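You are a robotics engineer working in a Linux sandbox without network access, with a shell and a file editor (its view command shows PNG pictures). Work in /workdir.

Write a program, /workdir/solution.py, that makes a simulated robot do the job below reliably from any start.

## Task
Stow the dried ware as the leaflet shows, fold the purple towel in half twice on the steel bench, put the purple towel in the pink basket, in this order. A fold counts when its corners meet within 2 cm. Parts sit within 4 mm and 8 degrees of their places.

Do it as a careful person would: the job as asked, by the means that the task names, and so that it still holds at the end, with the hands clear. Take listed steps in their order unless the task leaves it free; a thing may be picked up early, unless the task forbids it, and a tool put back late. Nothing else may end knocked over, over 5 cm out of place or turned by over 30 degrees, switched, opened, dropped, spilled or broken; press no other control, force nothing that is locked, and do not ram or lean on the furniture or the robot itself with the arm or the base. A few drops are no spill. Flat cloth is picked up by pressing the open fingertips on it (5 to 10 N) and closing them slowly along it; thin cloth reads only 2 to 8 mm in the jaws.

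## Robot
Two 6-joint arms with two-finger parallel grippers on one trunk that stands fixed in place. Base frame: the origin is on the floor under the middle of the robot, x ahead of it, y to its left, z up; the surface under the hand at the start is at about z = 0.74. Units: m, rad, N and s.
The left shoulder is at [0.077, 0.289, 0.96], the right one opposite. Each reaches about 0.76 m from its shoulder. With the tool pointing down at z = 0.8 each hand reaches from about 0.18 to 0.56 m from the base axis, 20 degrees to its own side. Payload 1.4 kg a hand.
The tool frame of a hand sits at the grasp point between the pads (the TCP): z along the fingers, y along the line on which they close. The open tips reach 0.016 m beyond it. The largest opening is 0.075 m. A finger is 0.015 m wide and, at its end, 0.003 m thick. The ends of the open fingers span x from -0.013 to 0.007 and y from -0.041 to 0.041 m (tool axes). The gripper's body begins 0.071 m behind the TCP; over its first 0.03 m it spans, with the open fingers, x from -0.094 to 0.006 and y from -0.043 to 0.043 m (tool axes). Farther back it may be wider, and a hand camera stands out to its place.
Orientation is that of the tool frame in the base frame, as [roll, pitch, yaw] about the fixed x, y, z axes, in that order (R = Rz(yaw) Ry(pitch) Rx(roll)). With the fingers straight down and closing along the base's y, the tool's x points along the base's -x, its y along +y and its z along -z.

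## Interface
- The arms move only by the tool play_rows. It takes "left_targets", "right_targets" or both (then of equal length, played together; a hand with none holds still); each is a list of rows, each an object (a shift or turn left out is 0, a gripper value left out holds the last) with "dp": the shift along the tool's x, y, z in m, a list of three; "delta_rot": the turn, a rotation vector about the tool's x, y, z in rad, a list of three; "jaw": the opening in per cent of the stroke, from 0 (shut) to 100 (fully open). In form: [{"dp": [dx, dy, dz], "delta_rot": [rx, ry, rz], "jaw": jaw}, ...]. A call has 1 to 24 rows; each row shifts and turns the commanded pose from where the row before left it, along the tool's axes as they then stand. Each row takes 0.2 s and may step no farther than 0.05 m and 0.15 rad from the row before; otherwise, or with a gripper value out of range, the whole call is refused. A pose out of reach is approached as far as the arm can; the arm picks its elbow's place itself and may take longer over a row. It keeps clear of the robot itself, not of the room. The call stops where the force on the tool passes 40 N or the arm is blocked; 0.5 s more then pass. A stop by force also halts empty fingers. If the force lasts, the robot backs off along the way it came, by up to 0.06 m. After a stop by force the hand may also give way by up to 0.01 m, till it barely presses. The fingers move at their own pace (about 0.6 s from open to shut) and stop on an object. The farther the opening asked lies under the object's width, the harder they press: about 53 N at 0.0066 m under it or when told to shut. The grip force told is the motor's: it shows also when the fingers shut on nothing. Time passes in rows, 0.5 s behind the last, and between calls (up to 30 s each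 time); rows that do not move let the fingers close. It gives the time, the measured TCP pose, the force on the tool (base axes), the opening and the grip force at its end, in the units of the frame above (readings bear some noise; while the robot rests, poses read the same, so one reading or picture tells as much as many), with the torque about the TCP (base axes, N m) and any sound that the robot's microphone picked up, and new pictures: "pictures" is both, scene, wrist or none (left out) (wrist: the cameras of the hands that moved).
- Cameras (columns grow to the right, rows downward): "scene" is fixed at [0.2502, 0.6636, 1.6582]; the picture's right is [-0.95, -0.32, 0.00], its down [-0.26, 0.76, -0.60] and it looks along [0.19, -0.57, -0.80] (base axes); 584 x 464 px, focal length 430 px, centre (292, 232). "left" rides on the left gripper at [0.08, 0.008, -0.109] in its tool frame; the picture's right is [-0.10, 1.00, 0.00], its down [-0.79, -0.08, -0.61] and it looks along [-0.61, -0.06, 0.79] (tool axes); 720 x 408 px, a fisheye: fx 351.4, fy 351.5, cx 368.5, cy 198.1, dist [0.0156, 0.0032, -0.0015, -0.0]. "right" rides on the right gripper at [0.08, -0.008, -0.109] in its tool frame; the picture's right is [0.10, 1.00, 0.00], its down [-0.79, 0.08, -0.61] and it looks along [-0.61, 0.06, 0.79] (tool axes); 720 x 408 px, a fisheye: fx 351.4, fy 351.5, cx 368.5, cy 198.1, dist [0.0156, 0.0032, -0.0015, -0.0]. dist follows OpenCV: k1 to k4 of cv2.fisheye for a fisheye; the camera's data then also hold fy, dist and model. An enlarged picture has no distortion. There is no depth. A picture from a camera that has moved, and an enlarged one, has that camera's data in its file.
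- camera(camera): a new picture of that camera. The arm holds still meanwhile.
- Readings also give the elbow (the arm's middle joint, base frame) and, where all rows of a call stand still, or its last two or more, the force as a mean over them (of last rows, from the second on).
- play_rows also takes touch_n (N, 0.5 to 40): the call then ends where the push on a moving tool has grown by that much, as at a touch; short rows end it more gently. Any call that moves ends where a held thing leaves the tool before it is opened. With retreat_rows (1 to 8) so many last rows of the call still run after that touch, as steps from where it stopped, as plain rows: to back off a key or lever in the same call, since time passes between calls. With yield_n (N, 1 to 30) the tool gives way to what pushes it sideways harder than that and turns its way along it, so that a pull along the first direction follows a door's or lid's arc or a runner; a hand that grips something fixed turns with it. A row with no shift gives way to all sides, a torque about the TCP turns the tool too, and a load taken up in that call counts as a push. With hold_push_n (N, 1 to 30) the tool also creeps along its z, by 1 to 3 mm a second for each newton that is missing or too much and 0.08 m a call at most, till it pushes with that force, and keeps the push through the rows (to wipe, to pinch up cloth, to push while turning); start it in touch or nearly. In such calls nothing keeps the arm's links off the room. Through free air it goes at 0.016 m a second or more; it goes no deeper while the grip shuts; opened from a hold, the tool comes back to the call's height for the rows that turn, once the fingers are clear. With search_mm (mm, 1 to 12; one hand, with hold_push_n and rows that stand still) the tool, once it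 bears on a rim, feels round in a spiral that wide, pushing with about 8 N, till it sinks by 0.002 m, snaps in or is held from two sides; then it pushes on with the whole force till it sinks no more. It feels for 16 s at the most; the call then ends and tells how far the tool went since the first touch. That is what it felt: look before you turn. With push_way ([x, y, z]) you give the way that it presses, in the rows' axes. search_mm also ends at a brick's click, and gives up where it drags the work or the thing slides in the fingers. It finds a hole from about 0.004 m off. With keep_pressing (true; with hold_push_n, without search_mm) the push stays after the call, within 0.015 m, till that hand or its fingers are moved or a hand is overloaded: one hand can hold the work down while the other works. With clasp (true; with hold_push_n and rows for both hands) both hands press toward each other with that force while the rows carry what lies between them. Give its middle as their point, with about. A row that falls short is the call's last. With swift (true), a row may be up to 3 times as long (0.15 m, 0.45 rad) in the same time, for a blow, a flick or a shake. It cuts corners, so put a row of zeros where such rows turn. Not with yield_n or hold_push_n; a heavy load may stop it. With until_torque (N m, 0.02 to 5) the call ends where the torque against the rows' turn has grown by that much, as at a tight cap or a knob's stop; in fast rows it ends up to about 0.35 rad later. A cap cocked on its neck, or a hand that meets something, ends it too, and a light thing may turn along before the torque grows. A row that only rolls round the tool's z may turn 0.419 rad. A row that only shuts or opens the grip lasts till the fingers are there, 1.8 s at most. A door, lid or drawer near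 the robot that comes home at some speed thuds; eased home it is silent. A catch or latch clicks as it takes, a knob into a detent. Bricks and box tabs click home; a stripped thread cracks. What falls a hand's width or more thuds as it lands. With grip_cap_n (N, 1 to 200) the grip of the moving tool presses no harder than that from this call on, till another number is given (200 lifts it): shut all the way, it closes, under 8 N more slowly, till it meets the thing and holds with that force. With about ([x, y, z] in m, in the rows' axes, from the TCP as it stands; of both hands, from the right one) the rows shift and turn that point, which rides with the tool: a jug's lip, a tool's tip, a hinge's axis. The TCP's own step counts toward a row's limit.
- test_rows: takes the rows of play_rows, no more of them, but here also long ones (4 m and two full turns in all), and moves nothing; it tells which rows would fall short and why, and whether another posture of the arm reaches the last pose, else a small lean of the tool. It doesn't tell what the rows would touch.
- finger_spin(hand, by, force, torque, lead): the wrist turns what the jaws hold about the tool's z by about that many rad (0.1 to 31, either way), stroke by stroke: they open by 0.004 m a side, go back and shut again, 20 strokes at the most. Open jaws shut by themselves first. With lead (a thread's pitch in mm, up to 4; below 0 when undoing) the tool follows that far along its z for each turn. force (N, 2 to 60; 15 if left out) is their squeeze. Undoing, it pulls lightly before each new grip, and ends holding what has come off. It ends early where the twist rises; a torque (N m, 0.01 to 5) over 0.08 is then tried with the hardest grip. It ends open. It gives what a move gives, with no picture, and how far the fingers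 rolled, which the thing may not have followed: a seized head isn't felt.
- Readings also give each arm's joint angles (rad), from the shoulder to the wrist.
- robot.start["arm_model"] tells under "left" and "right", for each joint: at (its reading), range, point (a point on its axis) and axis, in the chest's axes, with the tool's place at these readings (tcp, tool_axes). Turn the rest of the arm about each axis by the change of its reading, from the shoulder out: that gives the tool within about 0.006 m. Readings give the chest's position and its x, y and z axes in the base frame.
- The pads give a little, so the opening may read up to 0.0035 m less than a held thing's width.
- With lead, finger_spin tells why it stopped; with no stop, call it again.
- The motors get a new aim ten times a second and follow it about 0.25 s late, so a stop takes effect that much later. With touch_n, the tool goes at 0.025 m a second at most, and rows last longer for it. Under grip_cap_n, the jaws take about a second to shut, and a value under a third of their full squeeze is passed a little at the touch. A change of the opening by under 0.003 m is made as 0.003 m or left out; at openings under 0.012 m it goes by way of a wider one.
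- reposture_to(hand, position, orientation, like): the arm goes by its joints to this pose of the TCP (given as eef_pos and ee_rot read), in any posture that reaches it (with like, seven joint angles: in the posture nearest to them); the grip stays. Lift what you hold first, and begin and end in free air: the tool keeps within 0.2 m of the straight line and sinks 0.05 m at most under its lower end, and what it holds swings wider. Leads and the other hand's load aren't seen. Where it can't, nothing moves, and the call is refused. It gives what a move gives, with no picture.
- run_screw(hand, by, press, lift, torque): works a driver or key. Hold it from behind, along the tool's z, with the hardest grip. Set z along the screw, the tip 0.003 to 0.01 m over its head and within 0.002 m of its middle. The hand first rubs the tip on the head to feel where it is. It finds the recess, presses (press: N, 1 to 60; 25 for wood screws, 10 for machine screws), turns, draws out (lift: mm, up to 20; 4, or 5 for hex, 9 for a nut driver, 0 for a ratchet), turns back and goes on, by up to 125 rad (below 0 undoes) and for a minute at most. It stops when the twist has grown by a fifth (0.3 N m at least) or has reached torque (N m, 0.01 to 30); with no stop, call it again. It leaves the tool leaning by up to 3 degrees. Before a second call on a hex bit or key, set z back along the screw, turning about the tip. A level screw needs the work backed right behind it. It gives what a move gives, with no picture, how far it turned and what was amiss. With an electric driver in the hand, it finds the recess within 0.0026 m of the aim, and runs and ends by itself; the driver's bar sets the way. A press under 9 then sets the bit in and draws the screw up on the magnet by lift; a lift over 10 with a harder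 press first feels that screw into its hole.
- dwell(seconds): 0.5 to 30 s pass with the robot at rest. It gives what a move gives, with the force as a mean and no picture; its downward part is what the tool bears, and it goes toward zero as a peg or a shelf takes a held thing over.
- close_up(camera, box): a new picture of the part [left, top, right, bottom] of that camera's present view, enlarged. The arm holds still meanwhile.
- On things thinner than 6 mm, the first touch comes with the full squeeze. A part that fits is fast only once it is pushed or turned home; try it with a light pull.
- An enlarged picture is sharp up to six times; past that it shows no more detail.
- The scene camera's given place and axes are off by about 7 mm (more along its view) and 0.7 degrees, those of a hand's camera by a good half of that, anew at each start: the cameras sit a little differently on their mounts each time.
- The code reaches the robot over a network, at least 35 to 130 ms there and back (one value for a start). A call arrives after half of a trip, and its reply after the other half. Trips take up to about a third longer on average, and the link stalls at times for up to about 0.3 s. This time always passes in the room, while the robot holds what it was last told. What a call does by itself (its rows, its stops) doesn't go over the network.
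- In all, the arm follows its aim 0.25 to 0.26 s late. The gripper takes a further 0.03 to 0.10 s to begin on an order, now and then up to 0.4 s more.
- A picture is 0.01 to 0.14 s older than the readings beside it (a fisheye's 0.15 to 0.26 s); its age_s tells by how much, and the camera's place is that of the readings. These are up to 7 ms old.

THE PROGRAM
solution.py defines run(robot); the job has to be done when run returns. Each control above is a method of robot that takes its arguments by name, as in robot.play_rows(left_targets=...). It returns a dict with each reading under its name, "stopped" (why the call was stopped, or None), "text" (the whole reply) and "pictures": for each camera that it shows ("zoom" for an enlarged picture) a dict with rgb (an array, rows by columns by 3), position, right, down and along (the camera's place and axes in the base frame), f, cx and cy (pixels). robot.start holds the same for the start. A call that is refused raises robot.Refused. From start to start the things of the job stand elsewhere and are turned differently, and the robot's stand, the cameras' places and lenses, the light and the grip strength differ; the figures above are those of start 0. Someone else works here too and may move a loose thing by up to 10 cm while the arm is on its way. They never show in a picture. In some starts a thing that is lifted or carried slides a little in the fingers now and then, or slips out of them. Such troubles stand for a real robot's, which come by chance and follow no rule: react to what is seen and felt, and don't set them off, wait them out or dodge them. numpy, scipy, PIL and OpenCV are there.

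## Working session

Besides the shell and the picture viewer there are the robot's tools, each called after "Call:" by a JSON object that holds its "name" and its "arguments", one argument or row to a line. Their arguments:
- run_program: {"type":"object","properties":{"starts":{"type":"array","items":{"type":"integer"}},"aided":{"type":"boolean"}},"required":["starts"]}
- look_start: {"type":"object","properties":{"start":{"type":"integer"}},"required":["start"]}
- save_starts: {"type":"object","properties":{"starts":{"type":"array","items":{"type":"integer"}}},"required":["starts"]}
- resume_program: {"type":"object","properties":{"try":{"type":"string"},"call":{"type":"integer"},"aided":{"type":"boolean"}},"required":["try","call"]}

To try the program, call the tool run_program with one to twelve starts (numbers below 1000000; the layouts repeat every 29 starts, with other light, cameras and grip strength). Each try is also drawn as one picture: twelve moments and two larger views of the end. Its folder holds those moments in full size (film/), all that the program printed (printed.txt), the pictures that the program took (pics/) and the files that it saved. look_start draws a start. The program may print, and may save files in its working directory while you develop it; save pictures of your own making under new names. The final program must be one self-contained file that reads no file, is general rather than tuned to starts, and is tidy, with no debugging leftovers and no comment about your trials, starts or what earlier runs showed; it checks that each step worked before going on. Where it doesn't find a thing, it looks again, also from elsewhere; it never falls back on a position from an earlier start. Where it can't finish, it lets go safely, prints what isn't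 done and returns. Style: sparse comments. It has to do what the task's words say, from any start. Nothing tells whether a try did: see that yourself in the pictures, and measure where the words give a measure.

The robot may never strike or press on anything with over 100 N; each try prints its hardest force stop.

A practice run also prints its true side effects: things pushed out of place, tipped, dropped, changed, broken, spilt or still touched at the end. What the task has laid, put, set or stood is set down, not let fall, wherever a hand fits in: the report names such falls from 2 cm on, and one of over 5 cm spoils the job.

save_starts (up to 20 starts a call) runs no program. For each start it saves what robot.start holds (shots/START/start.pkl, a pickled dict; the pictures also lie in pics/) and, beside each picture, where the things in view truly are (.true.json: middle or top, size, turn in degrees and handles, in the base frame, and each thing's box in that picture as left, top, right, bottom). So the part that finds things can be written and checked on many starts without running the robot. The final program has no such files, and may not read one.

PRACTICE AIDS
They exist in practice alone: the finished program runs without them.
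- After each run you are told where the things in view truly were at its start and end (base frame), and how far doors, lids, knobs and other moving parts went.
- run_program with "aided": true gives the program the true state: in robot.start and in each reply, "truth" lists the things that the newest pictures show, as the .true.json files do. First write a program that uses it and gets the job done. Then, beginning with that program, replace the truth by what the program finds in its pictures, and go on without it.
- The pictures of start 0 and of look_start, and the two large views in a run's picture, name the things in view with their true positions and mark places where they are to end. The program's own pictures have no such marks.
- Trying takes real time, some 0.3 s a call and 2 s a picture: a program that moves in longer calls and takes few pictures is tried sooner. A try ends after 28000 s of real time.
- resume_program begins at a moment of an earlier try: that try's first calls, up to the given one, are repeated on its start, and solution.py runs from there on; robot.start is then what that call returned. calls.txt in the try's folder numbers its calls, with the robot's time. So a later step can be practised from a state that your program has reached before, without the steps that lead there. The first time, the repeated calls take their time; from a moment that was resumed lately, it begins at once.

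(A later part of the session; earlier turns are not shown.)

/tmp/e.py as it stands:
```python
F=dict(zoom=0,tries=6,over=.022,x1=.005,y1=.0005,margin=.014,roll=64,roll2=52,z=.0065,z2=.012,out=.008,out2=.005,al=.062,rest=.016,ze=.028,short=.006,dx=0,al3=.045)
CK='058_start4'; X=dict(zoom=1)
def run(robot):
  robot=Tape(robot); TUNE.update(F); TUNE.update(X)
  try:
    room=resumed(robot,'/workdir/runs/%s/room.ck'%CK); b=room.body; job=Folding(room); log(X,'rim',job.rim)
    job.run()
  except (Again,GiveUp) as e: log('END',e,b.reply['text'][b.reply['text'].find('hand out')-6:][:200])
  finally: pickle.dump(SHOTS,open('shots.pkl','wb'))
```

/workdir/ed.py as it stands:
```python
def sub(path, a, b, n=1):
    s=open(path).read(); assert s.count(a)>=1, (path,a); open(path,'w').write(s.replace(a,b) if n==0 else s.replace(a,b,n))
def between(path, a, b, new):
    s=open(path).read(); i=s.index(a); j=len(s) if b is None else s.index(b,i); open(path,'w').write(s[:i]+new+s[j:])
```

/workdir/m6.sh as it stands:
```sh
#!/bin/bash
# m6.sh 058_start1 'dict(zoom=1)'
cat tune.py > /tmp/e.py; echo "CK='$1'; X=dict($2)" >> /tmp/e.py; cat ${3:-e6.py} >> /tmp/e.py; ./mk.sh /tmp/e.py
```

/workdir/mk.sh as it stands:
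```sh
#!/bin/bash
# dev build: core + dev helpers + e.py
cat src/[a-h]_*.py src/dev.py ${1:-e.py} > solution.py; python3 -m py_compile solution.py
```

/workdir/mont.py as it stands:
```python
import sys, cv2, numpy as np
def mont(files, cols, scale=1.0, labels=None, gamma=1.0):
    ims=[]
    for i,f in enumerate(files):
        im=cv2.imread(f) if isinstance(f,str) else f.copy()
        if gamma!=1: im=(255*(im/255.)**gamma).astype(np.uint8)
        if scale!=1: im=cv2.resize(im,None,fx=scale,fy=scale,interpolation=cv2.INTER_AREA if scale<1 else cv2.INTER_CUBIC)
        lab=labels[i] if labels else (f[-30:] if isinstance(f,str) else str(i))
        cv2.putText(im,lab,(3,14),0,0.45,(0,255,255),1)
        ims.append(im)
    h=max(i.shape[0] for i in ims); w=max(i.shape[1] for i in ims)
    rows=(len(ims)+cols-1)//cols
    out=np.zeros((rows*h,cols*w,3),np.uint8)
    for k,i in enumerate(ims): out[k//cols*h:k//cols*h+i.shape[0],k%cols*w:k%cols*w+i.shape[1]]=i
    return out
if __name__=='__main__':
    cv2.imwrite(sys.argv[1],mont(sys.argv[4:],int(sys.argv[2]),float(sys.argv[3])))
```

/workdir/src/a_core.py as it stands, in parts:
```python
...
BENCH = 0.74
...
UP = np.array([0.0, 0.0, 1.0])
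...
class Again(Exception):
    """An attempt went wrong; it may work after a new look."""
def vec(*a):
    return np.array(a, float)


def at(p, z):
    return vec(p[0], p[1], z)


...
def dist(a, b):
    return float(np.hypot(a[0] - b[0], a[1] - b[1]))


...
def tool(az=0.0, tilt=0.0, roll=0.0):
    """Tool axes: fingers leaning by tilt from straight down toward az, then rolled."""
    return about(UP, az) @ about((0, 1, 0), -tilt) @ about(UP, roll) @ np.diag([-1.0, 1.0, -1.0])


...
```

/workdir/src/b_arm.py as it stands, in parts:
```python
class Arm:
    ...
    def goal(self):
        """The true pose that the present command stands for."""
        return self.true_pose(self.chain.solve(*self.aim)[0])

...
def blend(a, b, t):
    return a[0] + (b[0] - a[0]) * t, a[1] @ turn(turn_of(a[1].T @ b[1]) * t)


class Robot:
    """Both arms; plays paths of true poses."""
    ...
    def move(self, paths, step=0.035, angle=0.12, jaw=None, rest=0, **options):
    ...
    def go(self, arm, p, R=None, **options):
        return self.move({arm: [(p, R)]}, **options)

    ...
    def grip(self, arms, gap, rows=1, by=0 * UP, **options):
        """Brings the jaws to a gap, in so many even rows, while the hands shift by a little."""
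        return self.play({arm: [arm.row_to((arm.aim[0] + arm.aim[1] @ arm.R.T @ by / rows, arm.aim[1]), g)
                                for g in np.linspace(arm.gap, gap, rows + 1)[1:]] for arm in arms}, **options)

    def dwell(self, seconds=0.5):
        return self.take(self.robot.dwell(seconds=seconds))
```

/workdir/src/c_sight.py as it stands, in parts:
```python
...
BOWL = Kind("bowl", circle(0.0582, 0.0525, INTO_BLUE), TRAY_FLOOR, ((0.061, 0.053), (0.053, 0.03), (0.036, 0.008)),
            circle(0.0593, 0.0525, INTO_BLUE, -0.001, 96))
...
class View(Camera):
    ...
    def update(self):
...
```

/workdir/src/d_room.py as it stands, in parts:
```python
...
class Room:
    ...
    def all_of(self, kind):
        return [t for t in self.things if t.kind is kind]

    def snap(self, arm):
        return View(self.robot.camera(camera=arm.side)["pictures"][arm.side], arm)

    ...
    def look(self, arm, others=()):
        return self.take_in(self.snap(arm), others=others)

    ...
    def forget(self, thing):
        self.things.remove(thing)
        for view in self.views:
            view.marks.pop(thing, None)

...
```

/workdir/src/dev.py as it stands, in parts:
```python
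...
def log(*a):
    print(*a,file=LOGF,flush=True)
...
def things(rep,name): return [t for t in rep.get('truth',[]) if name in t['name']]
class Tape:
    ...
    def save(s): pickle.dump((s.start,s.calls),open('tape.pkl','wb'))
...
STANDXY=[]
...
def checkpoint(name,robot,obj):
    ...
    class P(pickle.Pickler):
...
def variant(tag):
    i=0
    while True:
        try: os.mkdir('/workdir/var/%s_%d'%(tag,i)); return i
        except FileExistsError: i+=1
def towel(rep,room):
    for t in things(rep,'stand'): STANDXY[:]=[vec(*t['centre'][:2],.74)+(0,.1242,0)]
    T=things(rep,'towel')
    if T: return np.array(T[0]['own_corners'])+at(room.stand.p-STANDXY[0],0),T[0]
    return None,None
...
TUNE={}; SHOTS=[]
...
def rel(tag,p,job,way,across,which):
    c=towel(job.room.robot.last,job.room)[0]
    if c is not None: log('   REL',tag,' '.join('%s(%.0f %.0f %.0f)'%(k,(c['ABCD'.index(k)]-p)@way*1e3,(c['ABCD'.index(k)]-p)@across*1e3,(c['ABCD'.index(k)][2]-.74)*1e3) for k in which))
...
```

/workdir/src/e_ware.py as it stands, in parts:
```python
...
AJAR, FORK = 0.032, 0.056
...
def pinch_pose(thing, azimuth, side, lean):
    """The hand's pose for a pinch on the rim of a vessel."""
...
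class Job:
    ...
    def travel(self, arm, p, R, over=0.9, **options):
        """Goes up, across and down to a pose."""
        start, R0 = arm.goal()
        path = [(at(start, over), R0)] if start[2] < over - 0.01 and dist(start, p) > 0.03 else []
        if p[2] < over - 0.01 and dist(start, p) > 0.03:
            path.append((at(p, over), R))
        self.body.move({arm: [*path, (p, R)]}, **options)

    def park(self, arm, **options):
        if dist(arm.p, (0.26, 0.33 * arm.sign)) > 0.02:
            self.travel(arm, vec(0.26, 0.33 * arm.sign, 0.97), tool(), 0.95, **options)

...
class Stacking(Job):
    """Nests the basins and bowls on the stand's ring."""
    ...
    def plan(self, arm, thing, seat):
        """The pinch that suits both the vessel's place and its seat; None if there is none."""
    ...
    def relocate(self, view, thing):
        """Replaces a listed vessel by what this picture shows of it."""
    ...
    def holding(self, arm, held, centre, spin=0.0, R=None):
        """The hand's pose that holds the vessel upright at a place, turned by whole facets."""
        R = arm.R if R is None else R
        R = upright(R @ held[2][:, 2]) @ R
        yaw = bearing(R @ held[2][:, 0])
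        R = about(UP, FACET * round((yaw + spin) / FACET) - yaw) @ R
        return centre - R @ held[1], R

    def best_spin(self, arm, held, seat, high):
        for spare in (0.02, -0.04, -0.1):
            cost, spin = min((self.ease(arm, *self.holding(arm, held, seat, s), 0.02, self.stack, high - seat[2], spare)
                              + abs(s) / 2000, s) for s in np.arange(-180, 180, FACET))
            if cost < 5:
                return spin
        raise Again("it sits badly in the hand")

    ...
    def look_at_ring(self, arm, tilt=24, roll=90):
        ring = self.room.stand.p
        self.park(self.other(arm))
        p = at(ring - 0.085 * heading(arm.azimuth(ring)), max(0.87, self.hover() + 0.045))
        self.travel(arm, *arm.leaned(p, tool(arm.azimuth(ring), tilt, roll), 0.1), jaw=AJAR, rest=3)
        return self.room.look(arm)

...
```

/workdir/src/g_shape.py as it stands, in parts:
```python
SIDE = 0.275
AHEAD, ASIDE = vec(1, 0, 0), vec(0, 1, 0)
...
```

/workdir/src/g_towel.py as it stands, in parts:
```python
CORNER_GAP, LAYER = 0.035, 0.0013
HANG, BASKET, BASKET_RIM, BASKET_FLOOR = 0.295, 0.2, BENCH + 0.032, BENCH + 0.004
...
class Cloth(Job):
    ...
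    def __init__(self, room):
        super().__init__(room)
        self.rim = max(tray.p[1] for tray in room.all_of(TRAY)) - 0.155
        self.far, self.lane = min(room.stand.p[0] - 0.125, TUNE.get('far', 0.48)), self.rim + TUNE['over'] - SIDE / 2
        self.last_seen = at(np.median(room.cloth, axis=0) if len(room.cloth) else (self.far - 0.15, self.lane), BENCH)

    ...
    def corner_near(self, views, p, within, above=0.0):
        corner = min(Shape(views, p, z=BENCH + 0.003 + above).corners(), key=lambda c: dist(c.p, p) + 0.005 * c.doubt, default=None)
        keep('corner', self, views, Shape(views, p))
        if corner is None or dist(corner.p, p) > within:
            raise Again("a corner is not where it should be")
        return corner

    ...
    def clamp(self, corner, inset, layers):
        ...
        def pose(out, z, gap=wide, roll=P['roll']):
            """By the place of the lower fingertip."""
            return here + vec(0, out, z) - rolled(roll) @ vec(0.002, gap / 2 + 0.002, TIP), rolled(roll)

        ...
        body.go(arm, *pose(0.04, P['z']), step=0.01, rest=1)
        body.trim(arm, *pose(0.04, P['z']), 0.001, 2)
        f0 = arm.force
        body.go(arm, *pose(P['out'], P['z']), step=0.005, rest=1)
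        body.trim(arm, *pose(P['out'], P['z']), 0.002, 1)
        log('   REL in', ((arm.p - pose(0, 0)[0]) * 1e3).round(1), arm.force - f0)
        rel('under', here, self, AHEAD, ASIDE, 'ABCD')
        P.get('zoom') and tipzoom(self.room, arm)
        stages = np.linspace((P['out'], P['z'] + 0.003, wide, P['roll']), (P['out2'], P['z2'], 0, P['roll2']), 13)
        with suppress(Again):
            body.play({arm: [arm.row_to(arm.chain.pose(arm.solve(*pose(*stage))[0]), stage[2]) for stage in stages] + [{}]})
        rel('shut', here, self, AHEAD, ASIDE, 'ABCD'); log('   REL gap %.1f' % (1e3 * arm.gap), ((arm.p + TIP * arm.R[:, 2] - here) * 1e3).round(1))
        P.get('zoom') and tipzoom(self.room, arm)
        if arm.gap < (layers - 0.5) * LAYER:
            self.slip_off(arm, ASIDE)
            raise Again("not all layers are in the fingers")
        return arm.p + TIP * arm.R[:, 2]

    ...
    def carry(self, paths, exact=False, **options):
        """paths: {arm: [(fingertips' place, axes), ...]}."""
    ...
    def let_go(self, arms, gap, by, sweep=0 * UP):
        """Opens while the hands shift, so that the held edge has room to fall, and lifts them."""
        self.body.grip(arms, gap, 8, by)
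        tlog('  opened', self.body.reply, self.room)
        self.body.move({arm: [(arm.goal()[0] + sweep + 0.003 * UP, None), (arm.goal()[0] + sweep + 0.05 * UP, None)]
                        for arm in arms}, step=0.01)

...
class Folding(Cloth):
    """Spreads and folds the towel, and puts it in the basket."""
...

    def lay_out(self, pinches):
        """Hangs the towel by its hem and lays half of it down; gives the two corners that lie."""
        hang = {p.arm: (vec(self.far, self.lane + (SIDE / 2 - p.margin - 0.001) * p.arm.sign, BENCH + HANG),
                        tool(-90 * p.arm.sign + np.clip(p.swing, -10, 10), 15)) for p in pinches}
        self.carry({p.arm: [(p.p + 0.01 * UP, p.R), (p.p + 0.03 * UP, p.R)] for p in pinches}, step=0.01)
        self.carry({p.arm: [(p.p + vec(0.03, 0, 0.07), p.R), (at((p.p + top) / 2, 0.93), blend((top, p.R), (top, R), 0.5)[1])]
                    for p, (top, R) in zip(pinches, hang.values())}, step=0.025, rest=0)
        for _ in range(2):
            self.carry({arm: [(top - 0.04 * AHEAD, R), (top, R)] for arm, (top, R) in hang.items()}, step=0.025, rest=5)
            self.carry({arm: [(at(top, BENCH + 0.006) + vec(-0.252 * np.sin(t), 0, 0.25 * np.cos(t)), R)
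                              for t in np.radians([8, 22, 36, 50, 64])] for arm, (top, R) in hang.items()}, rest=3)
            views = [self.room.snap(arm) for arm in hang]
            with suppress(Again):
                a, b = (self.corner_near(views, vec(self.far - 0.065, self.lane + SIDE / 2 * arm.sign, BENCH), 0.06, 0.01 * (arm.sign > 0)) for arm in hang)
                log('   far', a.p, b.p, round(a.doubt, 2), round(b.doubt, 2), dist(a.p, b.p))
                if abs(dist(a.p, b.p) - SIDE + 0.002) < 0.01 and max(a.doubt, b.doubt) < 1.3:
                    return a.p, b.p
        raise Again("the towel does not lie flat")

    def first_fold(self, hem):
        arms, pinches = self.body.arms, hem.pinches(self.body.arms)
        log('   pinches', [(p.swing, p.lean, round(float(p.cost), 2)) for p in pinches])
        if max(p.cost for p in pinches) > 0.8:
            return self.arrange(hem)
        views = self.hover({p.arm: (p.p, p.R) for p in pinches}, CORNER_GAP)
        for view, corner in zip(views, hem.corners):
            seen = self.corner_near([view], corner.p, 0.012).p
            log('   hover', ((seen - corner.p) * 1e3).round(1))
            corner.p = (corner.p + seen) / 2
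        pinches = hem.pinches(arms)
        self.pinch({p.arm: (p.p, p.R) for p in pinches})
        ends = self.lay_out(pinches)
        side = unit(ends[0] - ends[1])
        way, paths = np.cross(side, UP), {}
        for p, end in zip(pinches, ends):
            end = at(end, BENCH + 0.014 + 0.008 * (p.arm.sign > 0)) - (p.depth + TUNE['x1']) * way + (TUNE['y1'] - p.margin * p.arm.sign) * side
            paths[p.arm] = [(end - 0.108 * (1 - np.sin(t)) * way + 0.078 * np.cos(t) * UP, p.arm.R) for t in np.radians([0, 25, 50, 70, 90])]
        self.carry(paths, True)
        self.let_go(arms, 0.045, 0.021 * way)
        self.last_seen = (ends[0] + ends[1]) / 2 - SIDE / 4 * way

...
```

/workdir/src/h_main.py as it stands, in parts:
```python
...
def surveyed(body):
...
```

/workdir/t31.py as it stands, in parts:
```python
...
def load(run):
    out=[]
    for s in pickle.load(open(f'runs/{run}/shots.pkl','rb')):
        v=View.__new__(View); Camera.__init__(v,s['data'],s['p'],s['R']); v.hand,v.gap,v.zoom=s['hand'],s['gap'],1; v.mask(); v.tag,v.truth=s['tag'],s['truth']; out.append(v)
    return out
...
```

```bash
cd /workdir; python3 - <<'E'
import pickle,numpy as np,glob
from off import *
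for r in sorted(glob.glob('runs/049_*')+glob.glob('runs/047_*')):
    st,calls=pickle.load(open(f'{r}/tape.pkl','rb'))
    C=[(np.array(things(rep,'towel')[0]['own_corners'])-(0,0,.74))*1e3 for n,k,rep in calls if n=='play_rows' and things(rep,'towel')]
    j=next(i for i,c in enumerate(C) if c[3,2]>250)
    h,l,car,fin=C[j],C[j+1],C[j+2],C[j+7]
    print(r[5:],'hangz A%.0f B%.0f C%.0f D%.0f'%tuple(h[:,2]),'y %.0f %.0f'%(h[1,1]-h[2,1],h[0,1]-h[3,1]),'| lay A-B %.0f'%(l[0,0]-l[1,0]),'| moved A %.0f B %.0f'%tuple(car[:2,0]-l[:2,0]),'| final D-A0 %.0f C-B0 %.0f'%(fin[3,0]-l[0,0],fin[2,0]-l[1,0]),'gap %.0f %.0f'%(fin[3,0]-fin[0,0],fin[2,0]-fin[1,0]))
E
```

```text
047_start0 hangz A39 B43 C287 D288 y -14 10 | lay A-B 1 | moved A -8 B -6 | final D-A0 -2 C-B0 -5 gap 4 -1
047_start1 hangz A38 B36 C277 D284 y -21 5 | lay A-B -2 | moved A -1 B -7 | final D-A0 5 C-B0 -3 gap 4 -1
047_start14 hangz A41 B46 C287 D286 y -15 8 | lay A-B -4 | moved A -4 B -7 | final D-A0 -1 C-B0 -6 gap 3 -1
047_start15 hangz A38 B39 C282 D287 y -15 2 | lay A-B -5 | moved A -9 B -9 | final D-A0 -5 C-B0 -2 gap 1 0
047_start2 hangz A38 B42 C279 D285 y -25 8 | lay A-B -2 | moved A 5 B -3 | final D-A0 17 C-B0 0 gap 10 0
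047_start4 hangz A41 B43 C284 D302 y -19 -3 | lay A-B 0 | moved A -4 B 10 | final D-A0 -1 C-B0 14 gap 0 4
047_start6 hangz A39 B42 C282 D281 y -13 2 | lay A-B -3 | moved A -7 B -7 | final D-A0 -6 C-B0 0 gap -1 2
047_start9 hangz A43 B46 C286 D291 y -18 7 | lay A-B 0 | moved A -3 B 9 | final D-A0 -3 C-B0 16 gap 0 7
049_start0 hangz A40 B42 C286 D288 y -19 8 | lay A-B 4 | moved A 2 B -6 | final D-A0 6 C-B0 -5 gap 2 -1
049_start1 hangz A39 B42 C282 D286 y -16 7 | lay A-B 0 | moved A 12 B -6 | final D-A0 18 C-B0 -5 gap 1 -2
049_start14 hangz A41 B38 C282 D288 y -22 4 | lay A-B -5 | moved A -7 B -5 | final D-A0 -4 C-B0 -6 gap 0 -2
049_start15 hangz A40 B41 C283 D288 y -17 3 | lay A-B -3 | moved A -8 B -10 | final D-A0 -2 C-B0 -6 gap 1 2
049_start2 hangz A39 B42 C284 D285 y -24 1 | lay A-B -2 | moved A 8 B 6 | final D-A0 15 C-B0 21 gap 8 10
049_start3 hangz A40 B38 C278 D286 y -20 3 | lay A-B -1 | moved A -8 B 10 | final D-A0 -6 C-B0 14 gap 0 1
049_start4 hangz A41 B37 C281 D287 y -21 6 | lay A-B -8 | moved A -4 B -10 | final D-A0 1 C-B0 -3 gap 1 2
049_start6 hangz A38 B43 C282 D287 y -15 2 | lay A-B -3 | moved A -7 B 5 | final D-A0 -6 C-B0 16 gap -2 8
049_start9 hangz A37 B44 C283 D284 y -11 11 | lay A-B -2 | moved A -4 B 2 | final D-A0 -2 C-B0 5 gap -1 2
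```

```bash
cd /workdir
python3 - <<'E'
from ed import *
f='src/g_towel.py'
between(f,"    def lay_out(self","    def first_fold(",'''    def lay_out(self, pinches):
        """Hangs the towel by its hem and lays half of it down, its left edge over the rim; gives the two corners that lie."""
        hang = lambda: {p.arm: (vec(self.far, self.lane + (SIDE / 2 - p.margin - 0.001) * p.arm.sign, BENCH + HANG),
                                tool(-90 * p.arm.sign + np.clip(p.swing, -10, 10), 15)) for p in pinches}
        self.carry({p.arm: [(p.p + 0.01 * UP, p.R), (p.p + 0.03 * UP, p.R)] for p in pinches}, step=0.01)
        self.carry({p.arm: [(p.p + vec(0.03, 0, 0.07), p.R), (at((p.p + top) / 2, 0.93), blend((top, p.R), (top, R), 0.5)[1])]
                    for p, (top, R) in zip(pinches, hang().values())}, step=0.025, rest=0)
        for attempt in range(4):
            self.carry({arm: [(top - 0.04 * AHEAD, R), (top, R)] for arm, (top, R) in hang().items()}, step=0.025, rest=5)
            self.carry({arm: [(at(top, BENCH + 0.006) + vec(-0.252 * np.sin(t), 0, 0.25 * np.cos(t)), R)
                              for t in np.radians([8, 22, 36, 50, 64])] for arm, (top, R) in hang().items()}, rest=3)
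            views = [self.room.snap(arm) for arm in hang()]
            with suppress(Again):
                a, b = (self.corner_near(views, vec(self.far - 0.065, self.lane + SIDE / 2 * arm.sign, BENCH), 0.06, 0.01 * (arm.sign > 0))
                        for arm in hang())
                short = self.rim + TUNE['over'] - a.p[1]
                log('   far', a.p, b.p, round(a.doubt, 2), round(b.doubt, 2), 'len %.0f short %.0f' % (dist(a.p, b.p) * 1e3, short * 1e3))
                rel('far', vec(0, self.rim, 0), self, AHEAD, ASIDE, 'AB')
                if abs(dist(a.p, b.p) - SIDE + 0.002) < 0.01 and max(a.doubt, b.doubt) < 1.3:
                    if abs(short) < 0.006 + 0.002 * attempt:
                        return a.p, b.p
                    self.lane += 0.7 * short
        raise Again("the towel does not lie flat")

''')
sub(f,"self.rim + TUNE['over'] - SIDE / 2","self.rim + TUNE['over'] + 0.01 - SIDE / 2")
sub(f,"        stages = np.linspace((P['out'], P['z'] + 0.003, wide, P['roll']), (P['out2'], P['z2'], 0, P['roll2']), 13)\n",
"""        body.go(arm, *pose(P['out'], P['z2']), step=0.003)
        stages = np.linspace((P['out'], P['z2'], wide, P['roll']), (P['out2'], P['z2'], 0, P['roll2']), 13)[1:]
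""")
sub(f,"self.let_go(arms, 0.045, 0.021 * way)","self.let_go(arms, TUNE['g1'], TUNE['s1'] * way)")
sub(f,"BENCH + 0.014 + 0.008 * (p.arm.sign > 0)","BENCH + 0.014 + TUNE['z1'] * (p.arm.sign > 0)")
sub(f,"(layers - 0.5) * LAYER","(layers - 0.25) * LAYER")
E
cat >> src/dev.py <<'E'
def quick(room):
    "clears the left tray without looking"
    st=Stacking(room); b=room.body; arm=b.left; st.park(b.right); st.look_at_ring(arm,24,-90)
    for i,t in enumerate(sorted([t for t in room.all_of(BOWL) if t.p[1]>room.stand.p[1]],key=lambda t:dist(t.p,room.stand.p))):
        seat=at(room.stand.p,BENCH+.012+.012*i); high=BENCH+.08+.012*i
        p,R=pinch_pose(t,*st.plan(arm,t,seat))
        st.travel(arm,p-.03*R[:,2]+.02*UP,R,.88,jaw=AJAR+.008,rest=2); t=st.relocate(room.look(arm),t); p,R=pinch_pose(t,*st.plan(arm,t,seat))
        b.move({arm:[(p-.02*R[:,2],R),(p,R)]},step=.015,rest=1); b.grip([arm],0,3)
        held=(BOWL,R.T@(t.p-p),R.T@t.R); room.forget(t); arm.burden=.2
        first=st.holding(arm,held,at(t.p,high)); spin=st.best_spin(arm,held,seat,high); last=st.holding(arm,held,at(seat,high),spin)
        b.move({arm:[first,last,st.holding(arm,held,seat+.006*UP,spin)]},step=.03,rest=1)
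        b.grip([arm],.016,1); arm.burden=0; b.move({arm:[(arm.goal()[0]-.025*arm.R[:,2],None),(arm.goal()[0]-.03*arm.R[:,2]+.04*UP,None)]},step=.02)
    st.park(arm)
E
cat > tune.py <<'E'
F=dict(zoom=0,tries=5,over=.018,x1=.005,y1=.0005,z1=.008,g1=.045,s1=.021,margin=.014,roll=64,roll2=52,z=.0065,z2=.014,out=.009,out2=.003,al=.062,rest=.016,ze=.028,short=.006,dx=0,al3=.045)
E
cat > e8.py <<'E'
def run(robot):
  robot=Tape(robot); T0=time.time(); TUNE.update(F); V=variant(CK); TUNE.update(X['v'][V%len(X['v'])]); log(V,X['v'][V%len(X['v'])])
  try:
    b=Robot(robot); room=surveyed(b)
    for c in robot.calls: towel(c[2],room)
    room.sxy=STANDXY[0]
    quick(room); b.dwell(); checkpoint('room',robot,room)
    Folding(room).run()
  except (Again,GiveUp) as e: log('END',e,b.reply['text'][b.reply['text'].find('hand out')-6:][:200])
  finally: log('wall',time.time()-T0,'cpu',time.process_time()); robot.save(); pickle.dump(SHOTS,open('shots.pkl','wb'))
E
./m6.sh b66 "v=[dict(x1=.005),dict(x1=.011),dict(x1=.008,z1=.004,margin=.03)]" e8.py
```

```text
(no output)
```

Call:
{"name": "run_program", "arguments": {
  "starts": [0,1,2,4,6,9],
  "aided": true
}}

```text
start 0: the program ran to its end; ended at 235 s after 110 calls; force stops 0; side effects: none; picture: runs/066_start0/film.png
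truly, at the start (base frame, m): ware stand middle [0.595, -0.131, 0.881], turned -90.0 degrees; large nesting basin middle [0.422, -0.582, 0.773], turned -90.0 degrees; small nesting basin middle [0.265, -0.445, 0.77], turned -90.0 degrees; blue-rimmed rice bowl middle [0.35, 0.26, 0.771], turned -90.0 degrees; blue-rimmed rice bowl middle [0.239, 0.361, 0.771], turned -90.0 degrees; blue-rimmed rice bowl middle [0.239, 0.159, 0.771], turned -90.0 degrees; blue-rimmed rice bowl middle [0.461, 0.361, 0.771], turned -90.0 degrees; blue-rimmed rice bowl middle [0.461, 0.159, 0.771], turned -90.0 degrees; blue-rimmed rice bowl middle [0.24, -0.618, 0.771], turned -90.0 degrees; short ladle middle [0.579, -0.52, 0.753], turned -90.0 degrees; short ladle middle [0.635, -0.56, 0.753], turned 90.0 degrees; short ladle middle [0.691, -0.52, 0.753], turned -90.0 degrees; purple towel middle [0.312, -0.138, 0.755], its own corners [[0.365, -0.178, 0.741], [0.337, -0.082, 0.741], [0.228, -0.046, 0.742], [0.27, -0.294, 0.745]], 45% lying open; steel bench top [0.57, -0.33, 0.74], turned -90.0 degrees; ware basket top [0.621, 0.234, 0.744], turned -90.0 degrees; blue draining tray middle [0.35, -0.52, 0.745], turned -90.0 degrees
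truly, at the end (base frame, m): ware stand middle [0.595, -0.13, 0.881], turned -90.0 degrees; large nesting basin middle [0.422, -0.582, 0.773], turned -90.0 degrees; small nesting basin middle [0.265, -0.445, 0.77], turned -90.0 degrees; blue-rimmed rice bowl middle [0.591, -0.004, 0.784], turned 179.0 degrees; blue-rimmed rice bowl middle [0.591, -0.004, 0.813], turned 133.0 degrees; blue-rimmed rice bowl middle [0.591, -0.004, 0.803], turned 43.0 degrees; blue-rimmed rice bowl middle [0.591, -0.004, 0.793], turned -136.0 degrees; blue-rimmed rice bowl middle [0.591, -0.004, 0.775], turned -46.0 degrees; blue-rimmed rice bowl middle [0.24, -0.618, 0.771], turned -90.0 degrees; short ladle middle [0.579, -0.52, 0.753], turned -90.0 degrees; short ladle middle [0.635, -0.56, 0.753], turned 90.0 degrees; short ladle middle [0.691, -0.52, 0.753], turned -90.0 degrees; purple towel middle [0.311, -0.009, 0.746], its own corners [[0.404, -0.158, 0.742], [0.387, 0.091, 0.741], [0.328, 0.125, 0.76], [0.288, -0.146, 0.747]], 69% lying open; steel bench top [0.57, -0.33, 0.74], turned -90.0 degrees; ware basket top [0.621, 0.234, 0.744], turned -90.0 degrees; blue draining tray middle [0.35, 0.26, 0.745], turned -90.0 degrees

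start 1: the program ran to its end; ended at 357 s after 177 calls; force stops 0; side effects: none; picture: runs/066_start1/film.png
truly, at the start (base frame, m): ware stand middle [0.645, -0.081, 0.881], turned -90.0 degrees; large nesting basin middle [0.472, -0.532, 0.773], turned -90.0 degrees; small nesting basin middle [0.315, -0.395, 0.77], turned -90.0 degrees; blue-rimmed rice bowl middle [0.4, 0.31, 0.771], turned -90.0 degrees; blue-rimmed rice bowl middle [0.289, 0.411, 0.771], turned -90.0 degrees; blue-rimmed rice bowl middle [0.289, 0.209, 0.771], turned -90.0 degrees; blue-rimmed rice bowl middle [0.511, 0.411, 0.771], turned -90.0 degrees; blue-rimmed rice bowl middle [0.511, 0.209, 0.771], turned -90.0 degrees; blue-rimmed rice bowl middle [0.29, -0.568, 0.771], turned -90.0 degrees; short ladle middle [0.629, -0.47, 0.753], turned -90.0 degrees; short ladle middle [0.685, -0.51, 0.753], turned 90.0 degrees; short ladle middle [0.741, -0.47, 0.753], turned -90.0 degrees; purple towel middle [0.362, -0.088, 0.755], its own corners [[0.415, -0.128, 0.741], [0.387, -0.032, 0.741], [0.278, 0.004, 0.742], [0.32, -0.244, 0.745]], 45% lying open; steel bench top [0.62, -0.28, 0.74], turned -90.0 degrees; ware basket top [0.685, 0.272, 0.744], turned -93.0 degrees; blue draining tray middle [0.4, -0.47, 0.745], turned -90.0 degrees
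truly, at the end (base frame, m): ware stand middle [0.645, -0.08, 0.881], turned -90.0 degrees; large nesting basin middle [0.472, -0.532, 0.773], turned -90.0 degrees; small nesting basin middle [0.315, -0.395, 0.77], turned -90.0 degrees; blue-rimmed rice bowl middle [0.64, 0.044, 0.784], turned 155.0 degrees; blue-rimmed rice bowl middle [0.639, 0.044, 0.814], turned 161.0 degrees; blue-rimmed rice bowl middle [0.639, 0.044, 0.805], turned 48.0 degrees; blue-rimmed rice bowl middle [0.639, 0.044, 0.794], turned -137.0 degrees; blue-rimmed rice bowl middle [0.64, 0.044, 0.775], turned -46.0 degrees; blue-rimmed rice bowl middle [0.29, -0.568, 0.771], turned -90.0 degrees; short ladle middle [0.629, -0.47, 0.753], turned -90.0 degrees; short ladle middle [0.685, -0.51, 0.753], turned 90.0 degrees; short ladle middle [0.741, -0.47, 0.753], turned -90.0 degrees; purple towel middle [0.38, 0.11, 0.752], its own corners [[0.444, 0.167, 0.771], [0.443, 0.172, 0.745], [0.446, 0.178, 0.746], [0.442, 0.176, 0.752]], 26% lying open; steel bench top [0.62, -0.28, 0.74], turned -90.0 degrees; ware basket top [0.685, 0.272, 0.744], turned -93.0 degrees; blue draining tray middle [0.4, 0.304, 0.745], turned -90.0 degrees

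start 2: the program ran to its end; ended at 325 s after 160 calls; force stops 0; side effects: none; picture: runs/066_start2/film.png
truly, at the start (base frame, m): ware stand middle [0.595, -0.08, 0.881], turned -90.0 degrees; large nesting basin middle [0.422, -0.532, 0.773], turned -90.0 degrees; small nesting basin middle [0.265, -0.395, 0.77], turned -90.0 degrees; blue-rimmed rice bowl middle [0.35, 0.31, 0.771], turned -90.0 degrees; blue-rimmed rice bowl middle [0.239, 0.411, 0.771], turned -90.0 degrees; blue-rimmed rice bowl middle [0.239, 0.209, 0.771], turned -90.0 degrees; blue-rimmed rice bowl middle [0.461, 0.411, 0.771], turned -90.0 degrees; blue-rimmed rice bowl middle [0.461, 0.209, 0.771], turned -90.0 degrees; blue-rimmed rice bowl middle [0.24, -0.568, 0.771], turned -90.0 degrees; short ladle middle [0.593, -0.46, 0.753], turned -91.0 degrees; short ladle middle [0.649, -0.502, 0.753], turned 89.0 degrees; short ladle middle [0.705, -0.462, 0.753], turned -91.0 degrees; purple towel middle [0.312, -0.087, 0.755], its own corners [[0.365, -0.127, 0.741], [0.337, -0.032, 0.741], [0.228, 0.004, 0.742], [0.27, -0.244, 0.745]], 45% lying open; steel bench top [0.57, -0.28, 0.74], turned -90.0 degrees; ware basket top [0.621, 0.284, 0.744], turned -90.0 degrees; blue draining tray middle [0.35, -0.47, 0.745], turned -90.0 degrees
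truly, at the end (base frame, m): ware stand middle [0.595, -0.08, 0.881], turned -90.0 degrees; large nesting basin middle [0.422, -0.532, 0.773], turned -90.0 degrees; small nesting basin middle [0.265, -0.395, 0.77], turned -90.0 degrees; blue-rimmed rice bowl middle [0.587, 0.033, 0.822], turned -169.0 degrees; blue-rimmed rice bowl middle [0.24, -0.568, 0.771], turned -90.0 degrees; short ladle middle [0.593, -0.46, 0.753], turned -91.0 degrees; short ladle middle [0.649, -0.502, 0.753], turned 89.0 degrees; short ladle middle [0.705, -0.462, 0.753], turned -91.0 degrees; purple towel middle [0.25, 0.062, 0.751], its own corners [[0.32, -0.057, 0.741], [0.286, 0.211, 0.745], [0.28, 0.175, 0.75], [0.287, -0.078, 0.743]], 42% lying open; steel bench top [0.57, -0.28, 0.74], turned -90.0 degrees; ware basket top [0.621, 0.284, 0.744], turned -90.0 degrees; blue draining tray middle [0.35, 0.31, 0.745], turned -90.0 degrees; pink basket middle [0.621, 0.284, 0.757], turned -90.0 degrees; blue draining tray middle [0.35, -0.47, 0.745], turned -90.0 degrees; liner pad middle [0.516, 0.638, 0.994], turned -90.0 degrees; blue draining tray middle [0.649, -0.482, 0.745], turned -91.0 degrees

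start 4: the program ran to its end; ended at 289 s after 142 calls; force stops 0; side effects: none; picture: runs/066_start4/film.png
truly, at the start (base frame, m): ware stand middle [0.595, -0.181, 0.881], turned -90.0 degrees; large nesting basin middle [0.422, -0.632, 0.773], turned -90.0 degrees; small nesting basin middle [0.265, -0.495, 0.77], turned -90.0 degrees; blue-rimmed rice bowl middle [0.35, 0.21, 0.771], turned -90.0 degrees; blue-rimmed rice bowl middle [0.239, 0.311, 0.771], turned -90.0 degrees; blue-rimmed rice bowl middle [0.239, 0.109, 0.771], turned -90.0 degrees; blue-rimmed rice bowl middle [0.461, 0.311, 0.771], turned -90.0 degrees; blue-rimmed rice bowl middle [0.461, 0.109, 0.771], turned -90.0 degrees; blue-rimmed rice bowl middle [0.24, -0.668, 0.771], turned -90.0 degrees; short ladle middle [0.579, -0.57, 0.753], turned -90.0 degrees; short ladle middle [0.635, -0.61, 0.753], turned 90.0 degrees; short ladle middle [0.691, -0.57, 0.753], turned -90.0 degrees; purple towel middle [0.312, -0.188, 0.755], its own corners [[0.365, -0.228, 0.741], [0.337, -0.132, 0.741], [0.228, -0.096, 0.742], [0.27, -0.344, 0.745]], 45% lying open; steel bench top [0.57, -0.38, 0.74], turned -90.0 degrees; ware basket top [0.642, 0.174, 0.744], turned -92.0 degrees; blue draining tray middle [0.35, -0.57, 0.745], turned -90.0 degrees
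truly, at the end (base frame, m): ware stand middle [0.595, -0.181, 0.881], turned -90.0 degrees; large nesting basin middle [0.422, -0.632, 0.773], turned -90.0 degrees; small nesting basin middle [0.265, -0.495, 0.77], turned -90.0 degrees; blue-rimmed rice bowl middle [0.589, -0.052, 0.784], turned 156.0 degrees; blue-rimmed rice bowl middle [0.589, -0.052, 0.812], turned 132.0 degrees; blue-rimmed rice bowl middle [0.589, -0.052, 0.803], turned 43.0 degrees; blue-rimmed rice bowl middle [0.589, -0.052, 0.793], turned -137.0 degrees; blue-rimmed rice bowl middle [0.589, -0.052, 0.775], turned -24.0 degrees; blue-rimmed rice bowl middle [0.24, -0.668, 0.771], turned -90.0 degrees; short ladle middle [0.579, -0.57, 0.753], turned -90.0 degrees; short ladle middle [0.635, -0.61, 0.753], turned 90.0 degrees; short ladle middle [0.691, -0.57, 0.753], turned -90.0 degrees; purple towel middle [0.66, 0.177, 0.756], its own corners [[0.597, 0.226, 0.745], [0.595, 0.247, 0.763], [0.6, 0.255, 0.766], [0.626, 0.222, 0.745]], 26% lying open; steel bench top [0.57, -0.38, 0.74], turned -90.0 degrees; ware basket top [0.64, 0.175, 0.744], turned -92.0 degrees; pink basket middle [0.64, 0.175, 0.757], turned -92.0 degrees

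start 6: the program ran to its end; ended at 285 s after 141 calls; force stops 0; side effects: none; picture: runs/066_start6/film.png
truly, at the start (base frame, m): ware stand middle [0.645, -0.031, 0.881], turned -90.0 degrees; large nesting basin middle [0.472, -0.482, 0.773], turned -90.0 degrees; small nesting basin middle [0.315, -0.345, 0.77], turned -90.0 degrees; blue-rimmed rice bowl middle [0.4, 0.36, 0.771], turned -90.0 degrees; blue-rimmed rice bowl middle [0.289, 0.461, 0.771], turned -90.0 degrees; blue-rimmed rice bowl middle [0.289, 0.259, 0.771], turned -90.0 degrees; blue-rimmed rice bowl middle [0.511, 0.461, 0.771], turned -90.0 degrees; blue-rimmed rice bowl middle [0.511, 0.259, 0.771], turned -90.0 degrees; blue-rimmed rice bowl middle [0.29, -0.518, 0.771], turned -90.0 degrees; short ladle middle [0.648, -0.424, 0.753], turned -87.0 degrees; short ladle middle [0.706, -0.461, 0.753], turned 93.0 degrees; short ladle middle [0.76, -0.417, 0.753], turned -87.0 degrees; purple towel middle [0.362, -0.038, 0.755], its own corners [[0.415, -0.078, 0.741], [0.387, 0.018, 0.741], [0.278, 0.054, 0.742], [0.32, -0.194, 0.745]], 45% lying open; steel bench top [0.62, -0.23, 0.74], turned -90.0 degrees; ware basket top [0.689, 0.322, 0.744], turned -91.0 degrees; blue draining tray middle [0.4, 0.36, 0.745], turned -90.0 degrees
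truly, at the end (base frame, m): ware stand middle [0.645, -0.031, 0.881], turned -90.0 degrees; large nesting basin middle [0.472, -0.482, 0.773], turned -90.0 degrees; small nesting basin middle [0.315, -0.345, 0.77], turned -90.0 degrees; blue-rimmed rice bowl middle [0.643, 0.099, 0.784], turned -91.0 degrees; blue-rimmed rice bowl middle [0.643, 0.098, 0.812], turned 155.0 degrees; blue-rimmed rice bowl middle [0.643, 0.098, 0.803], turned 44.0 degrees; blue-rimmed rice bowl middle [0.643, 0.099, 0.793], turned -114.0 degrees; blue-rimmed rice bowl middle [0.643, 0.098, 0.775], turned -46.0 degrees; blue-rimmed rice bowl middle [0.29, -0.518, 0.771], turned -90.0 degrees; short ladle middle [0.648, -0.424, 0.753], turned -87.0 degrees; short ladle middle [0.706, -0.461, 0.753], turned 93.0 degrees; short ladle middle [0.76, -0.417, 0.753], turned -87.0 degrees; purple towel middle [0.393, 0.102, 0.745], its own corners [[0.51, -0.038, 0.742], [0.507, 0.238, 0.745], [0.373, 0.24, 0.755], [0.373, -0.034, 0.747]], 75% lying open; steel bench top [0.62, -0.23, 0.74], turned -90.0 degrees; ware basket top [0.689, 0.322, 0.744], turned -91.0 degrees; blue draining tray middle [0.4, 0.36, 0.745], turned -90.0 degrees

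start 9: the program ran to its end; ended at 356 s after 179 calls; force stops 0; side effects: none; picture: runs/066_start9/film.png
truly, at the start (base frame, m): ware stand middle [0.645, -0.13, 0.881], turned -90.0 degrees; large nesting basin middle [0.472, -0.582, 0.773], turned -90.0 degrees; small nesting basin middle [0.315, -0.445, 0.77], turned -90.0 degrees; blue-rimmed rice bowl middle [0.4, 0.26, 0.771], turned -90.0 degrees; blue-rimmed rice bowl middle [0.289, 0.361, 0.771], turned -90.0 degrees; blue-rimmed rice bowl middle [0.289, 0.159, 0.771], turned -90.0 degrees; blue-rimmed rice bowl middle [0.511, 0.361, 0.771], turned -90.0 degrees; blue-rimmed rice bowl middle [0.511, 0.159, 0.771], turned -90.0 degrees; blue-rimmed rice bowl middle [0.29, -0.618, 0.771], turned -90.0 degrees; short ladle middle [0.629, -0.519, 0.753], turned -90.0 degrees; short ladle middle [0.685, -0.56, 0.753], turned 90.0 degrees; short ladle middle [0.741, -0.519, 0.753], turned -90.0 degrees; purple towel middle [0.362, -0.137, 0.755], its own corners [[0.415, -0.177, 0.741], [0.387, -0.081, 0.741], [0.278, -0.046, 0.742], [0.32, -0.294, 0.745]], 45% lying open; steel bench top [0.62, -0.33, 0.74], turned -90.0 degrees; ware basket top [0.671, 0.234, 0.744], turned -90.0 degrees; blue draining tray middle [0.4, 0.26, 0.745], turned -90.0 degrees
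truly, at the end (base frame, m): ware stand middle [0.645, -0.13, 0.881], turned -90.0 degrees; large nesting basin middle [0.472, -0.582, 0.773], turned -90.0 degrees; small nesting basin middle [0.315, -0.445, 0.77], turned -90.0 degrees; blue-rimmed rice bowl middle [0.639, -0.006, 0.784], turned -113.0 degrees; blue-rimmed rice bowl middle [0.639, -0.006, 0.812], turned 158.0 degrees; blue-rimmed rice bowl middle [0.639, -0.006, 0.803], turned 45.0 degrees; blue-rimmed rice bowl middle [0.639, -0.006, 0.793], turned -113.0 degrees; blue-rimmed rice bowl middle [0.639, -0.006, 0.775], turned -23.0 degrees; blue-rimmed rice bowl middle [0.29, -0.618, 0.771], turned -90.0 degrees; short ladle middle [0.629, -0.519, 0.753], turned -90.0 degrees; short ladle middle [0.685, -0.56, 0.753], turned 90.0 degrees; short ladle middle [0.741, -0.519, 0.753], turned -90.0 degrees; purple towel middle [0.374, 0.062, 0.752], its own corners [[0.445, 0.116, 0.768], [0.434, 0.129, 0.745], [0.438, 0.131, 0.749], [0.433, 0.127, 0.753]], 26% lying open; steel bench top [0.62, -0.33, 0.74], turned -90.0 degrees; ware basket top [0.671, 0.234, 0.744], turned -90.0 degrees; blue draining tray middle [0.4, 0.256, 0.745], turned -90.0 degrees
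```

```bash
cd /workdir; cat > t2.sh <<'E'
#!/bin/bash
n=${1:-$(ls runs | tail -1 | cut -c1-3)}
for d in $(for x in runs/${n}_*; do echo "$(head -1 $x/log.txt | cut -d' ' -f1) $x"; done | sort -n | cut -d' ' -f2); do echo "== ${d:5} $(head -1 $d/log.txt | cut -c1-70)"; sed -n '/ far \[/,$p;/END/p' $d/log.txt | grep -E "${2:-GAPS|REL (gap|end|depth|far)|CYC (bef|aft)|AGAIN|END|slide| len }" | sed -e 's/^ *//' -e 's/GAPS //' -e 's/REL //' -e 's/CYC //' -e 's/^far \[.*\] \([0-9.]* [0-9.]* len\)/far \1/' | cut -c1-130; done; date
E
chmod +x t2.sh; ./t2.sh
```

```text
== 066_start2 0 {'x1': 0.005}
far 1.19 0.4 len 259 short -16
far A(428 -222 3) B(400 48 6)
far 1.23 0.7 len 261 short -17
far A(428 -222 3) B(402 49 6)
far 1.0 0.51 len 262 short -20
far A(427 -221 2) B(400 51 6)
far 1.23 0.45 len 262 short -19
far A(429 -220 2) B(400 51 6)
AGAIN the towel does not lie flat
BC(-57 -25 6)
slide [0.322  0.0602 0.743 ] [0.3967 0.0075 0.743 ] 90.0 0.0 left -135 0
BC(18 -62 4)
slide [0.3754 0.0052 0.743 ] [0.4003 0.0576 0.743 ] -56.6359498156728 0.0 left -75 0
BC(45 10 30)
AGAIN the towel does not lie flat
AD(-33 -21 2) BC(-6 -36 5)
END the towel could not be folded , 1.0]]
END the towel could not be folded , 1.0]]
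== 066_start4 1 {'x1': 0.011}
far 0.51 0.49 len 270 short 4
far A(401 -256 2) B(414 17 11)
AD(-5 -6 8) BC(-3 -4 17)
end [424.3  13.4] edge 18.9 doubt 0.73
gap 3.5 [-2.6  2.3 12.9]
depth 16.6
end [413.9  28.2] edge 25.0 doubt 0.55
AB(-7 2 4) AC(-4 -2 14) AD(-3 -8 -1) BC(3 -4 10) BD(4 -10 -5) CD(1 -6 -15)
before B(-7 2 4) C(-4 -2 14) D(-3 -8 -1) top 27 MAX 16
end [414.8  31.6] edge 29.9 doubt 0.41
gap 5.1 [-2.2  0.4 17.2]
after  B(21 3 18) C(29 -2 21) D(-3 -29 0) top 36 MAX 47
== 066_start6 2 {'x1': 0.008, 'z1': 0.004, 'margin': 0.03}
far 0.58 0.47 len 277 short 7
far A(412 -261 3) B(435 10 11)
far 1.19 0.62 len 253 short 21
far A(416 -252 2) B(434 19 5)
far 1.14 0.69 len 253 short 20
far A(419 -251 2) B(433 20 5)
AGAIN the towel does not lie flat

slide [0.3232 0.0953 0.743 ] [0.4045 0.1013 0.743 ] 1.2715747275999547 0.0 left -135 0

AGAIN a corner is not where it should be

AGAIN a corner is not where it should be

AGAIN a corner is not where it should be
END the towel could not be folded , 1.0]]
END the towel could not be folded , 1.0]]
== 066_start9 3 {'x1': 0.005}
far 0.42 0.3 len 269 short 8
far A(417 -258 2) B(431 14 11)
far 1.86 0.44 len 259 short 9
far A(429 -247 2) B(432 24 5)
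far 1.4 0.38 len 259 short 8
far A(428 -248 2) B(432 24 5)
far 1.44 0.29 len 259 short 5
far A(427 -246 2) B(430 25 5)
AGAIN the towel does not lie flat

slide [0.3239 0.0028 0.743 ] [0.4069 0.0491 0.743 ] -90.0 0.0 left -45 0

slide [0.3873 0.0436 0.743 ] [ 0.3877 -0.0053  0.743 ] -90.0 0.0 left -45 0

far 0.56 0.61 len 268 short -1
far A(253 19 107) B(241 -248 111)
AD(-2 14 -18) BC(9 9 -12)
end [427.   20.5] edge 21.8 doubt 0.92
gap 3.2 [ 0.3 -2.2 17.1]
depth 24.0
end [429.5  24.6] edge 23.0 doubt 0.59
END the towel could not be folded , 1.0]]
END the towel could not be folded , 1.0]]
== 066_start1 4 {'x1': 0.011}
far 0.97 0.73 len 260 short 15
far A(417 -255 2) B(431 17 9)
far 1.2 0.61 len 249 short 23
far A(428 -250 2) B(431 23 6)
far 0.97 0.21 len 242 short 26
far A(432 -248 2) B(431 25 5)
far 1.05 0.5 len 242 short 27
far A(427 -249 2) B(429 24 5)
AGAIN the towel does not lie flat

slide [0.3224 0.0509 0.743 ] [0.4077 0.0946 0.743 ] -90.0 0.0 left -45 0

slide [0.3936 0.0885 0.743 ] [0.382  0.0521 0.743 ] -90.0 0.0 left -45 0

far 0.59 0.45 len 268 short -0
far A(252 6 111) B(249 -248 112)
AD(5 12 -18) BC(12 6 -13)
end [425.9  27.1] edge 18.2 doubt 0.86
gap 3.6 [-0.1 -2.3 16.5]
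depth 20.6
end [431.7  22. ] edge 22.0 doubt 0.86
END the towel could not be folded , 1.0]]
END the towel could not be folded , 1.0]]
== 066_start0 5 {'x1': 0.008, 'z1': 0.004, 'margin': 0.03}
far 2.79 0.43 len 281 short -7
far A(403 -257 3) B(377 -14 1)
far 3.12 0.24 len 281 short -8
far A(407 -258 2) B(376 -14 1)
far 3.89 0.49 len 283 short -9
far A(408 -257 2) B(375 -14 1)
AGAIN the towel does not lie flat
BC(-59 34 19)
END the towel could not be folded , 1.0]]
END the towel could not be folded , 1.0]]
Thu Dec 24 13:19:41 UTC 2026
```

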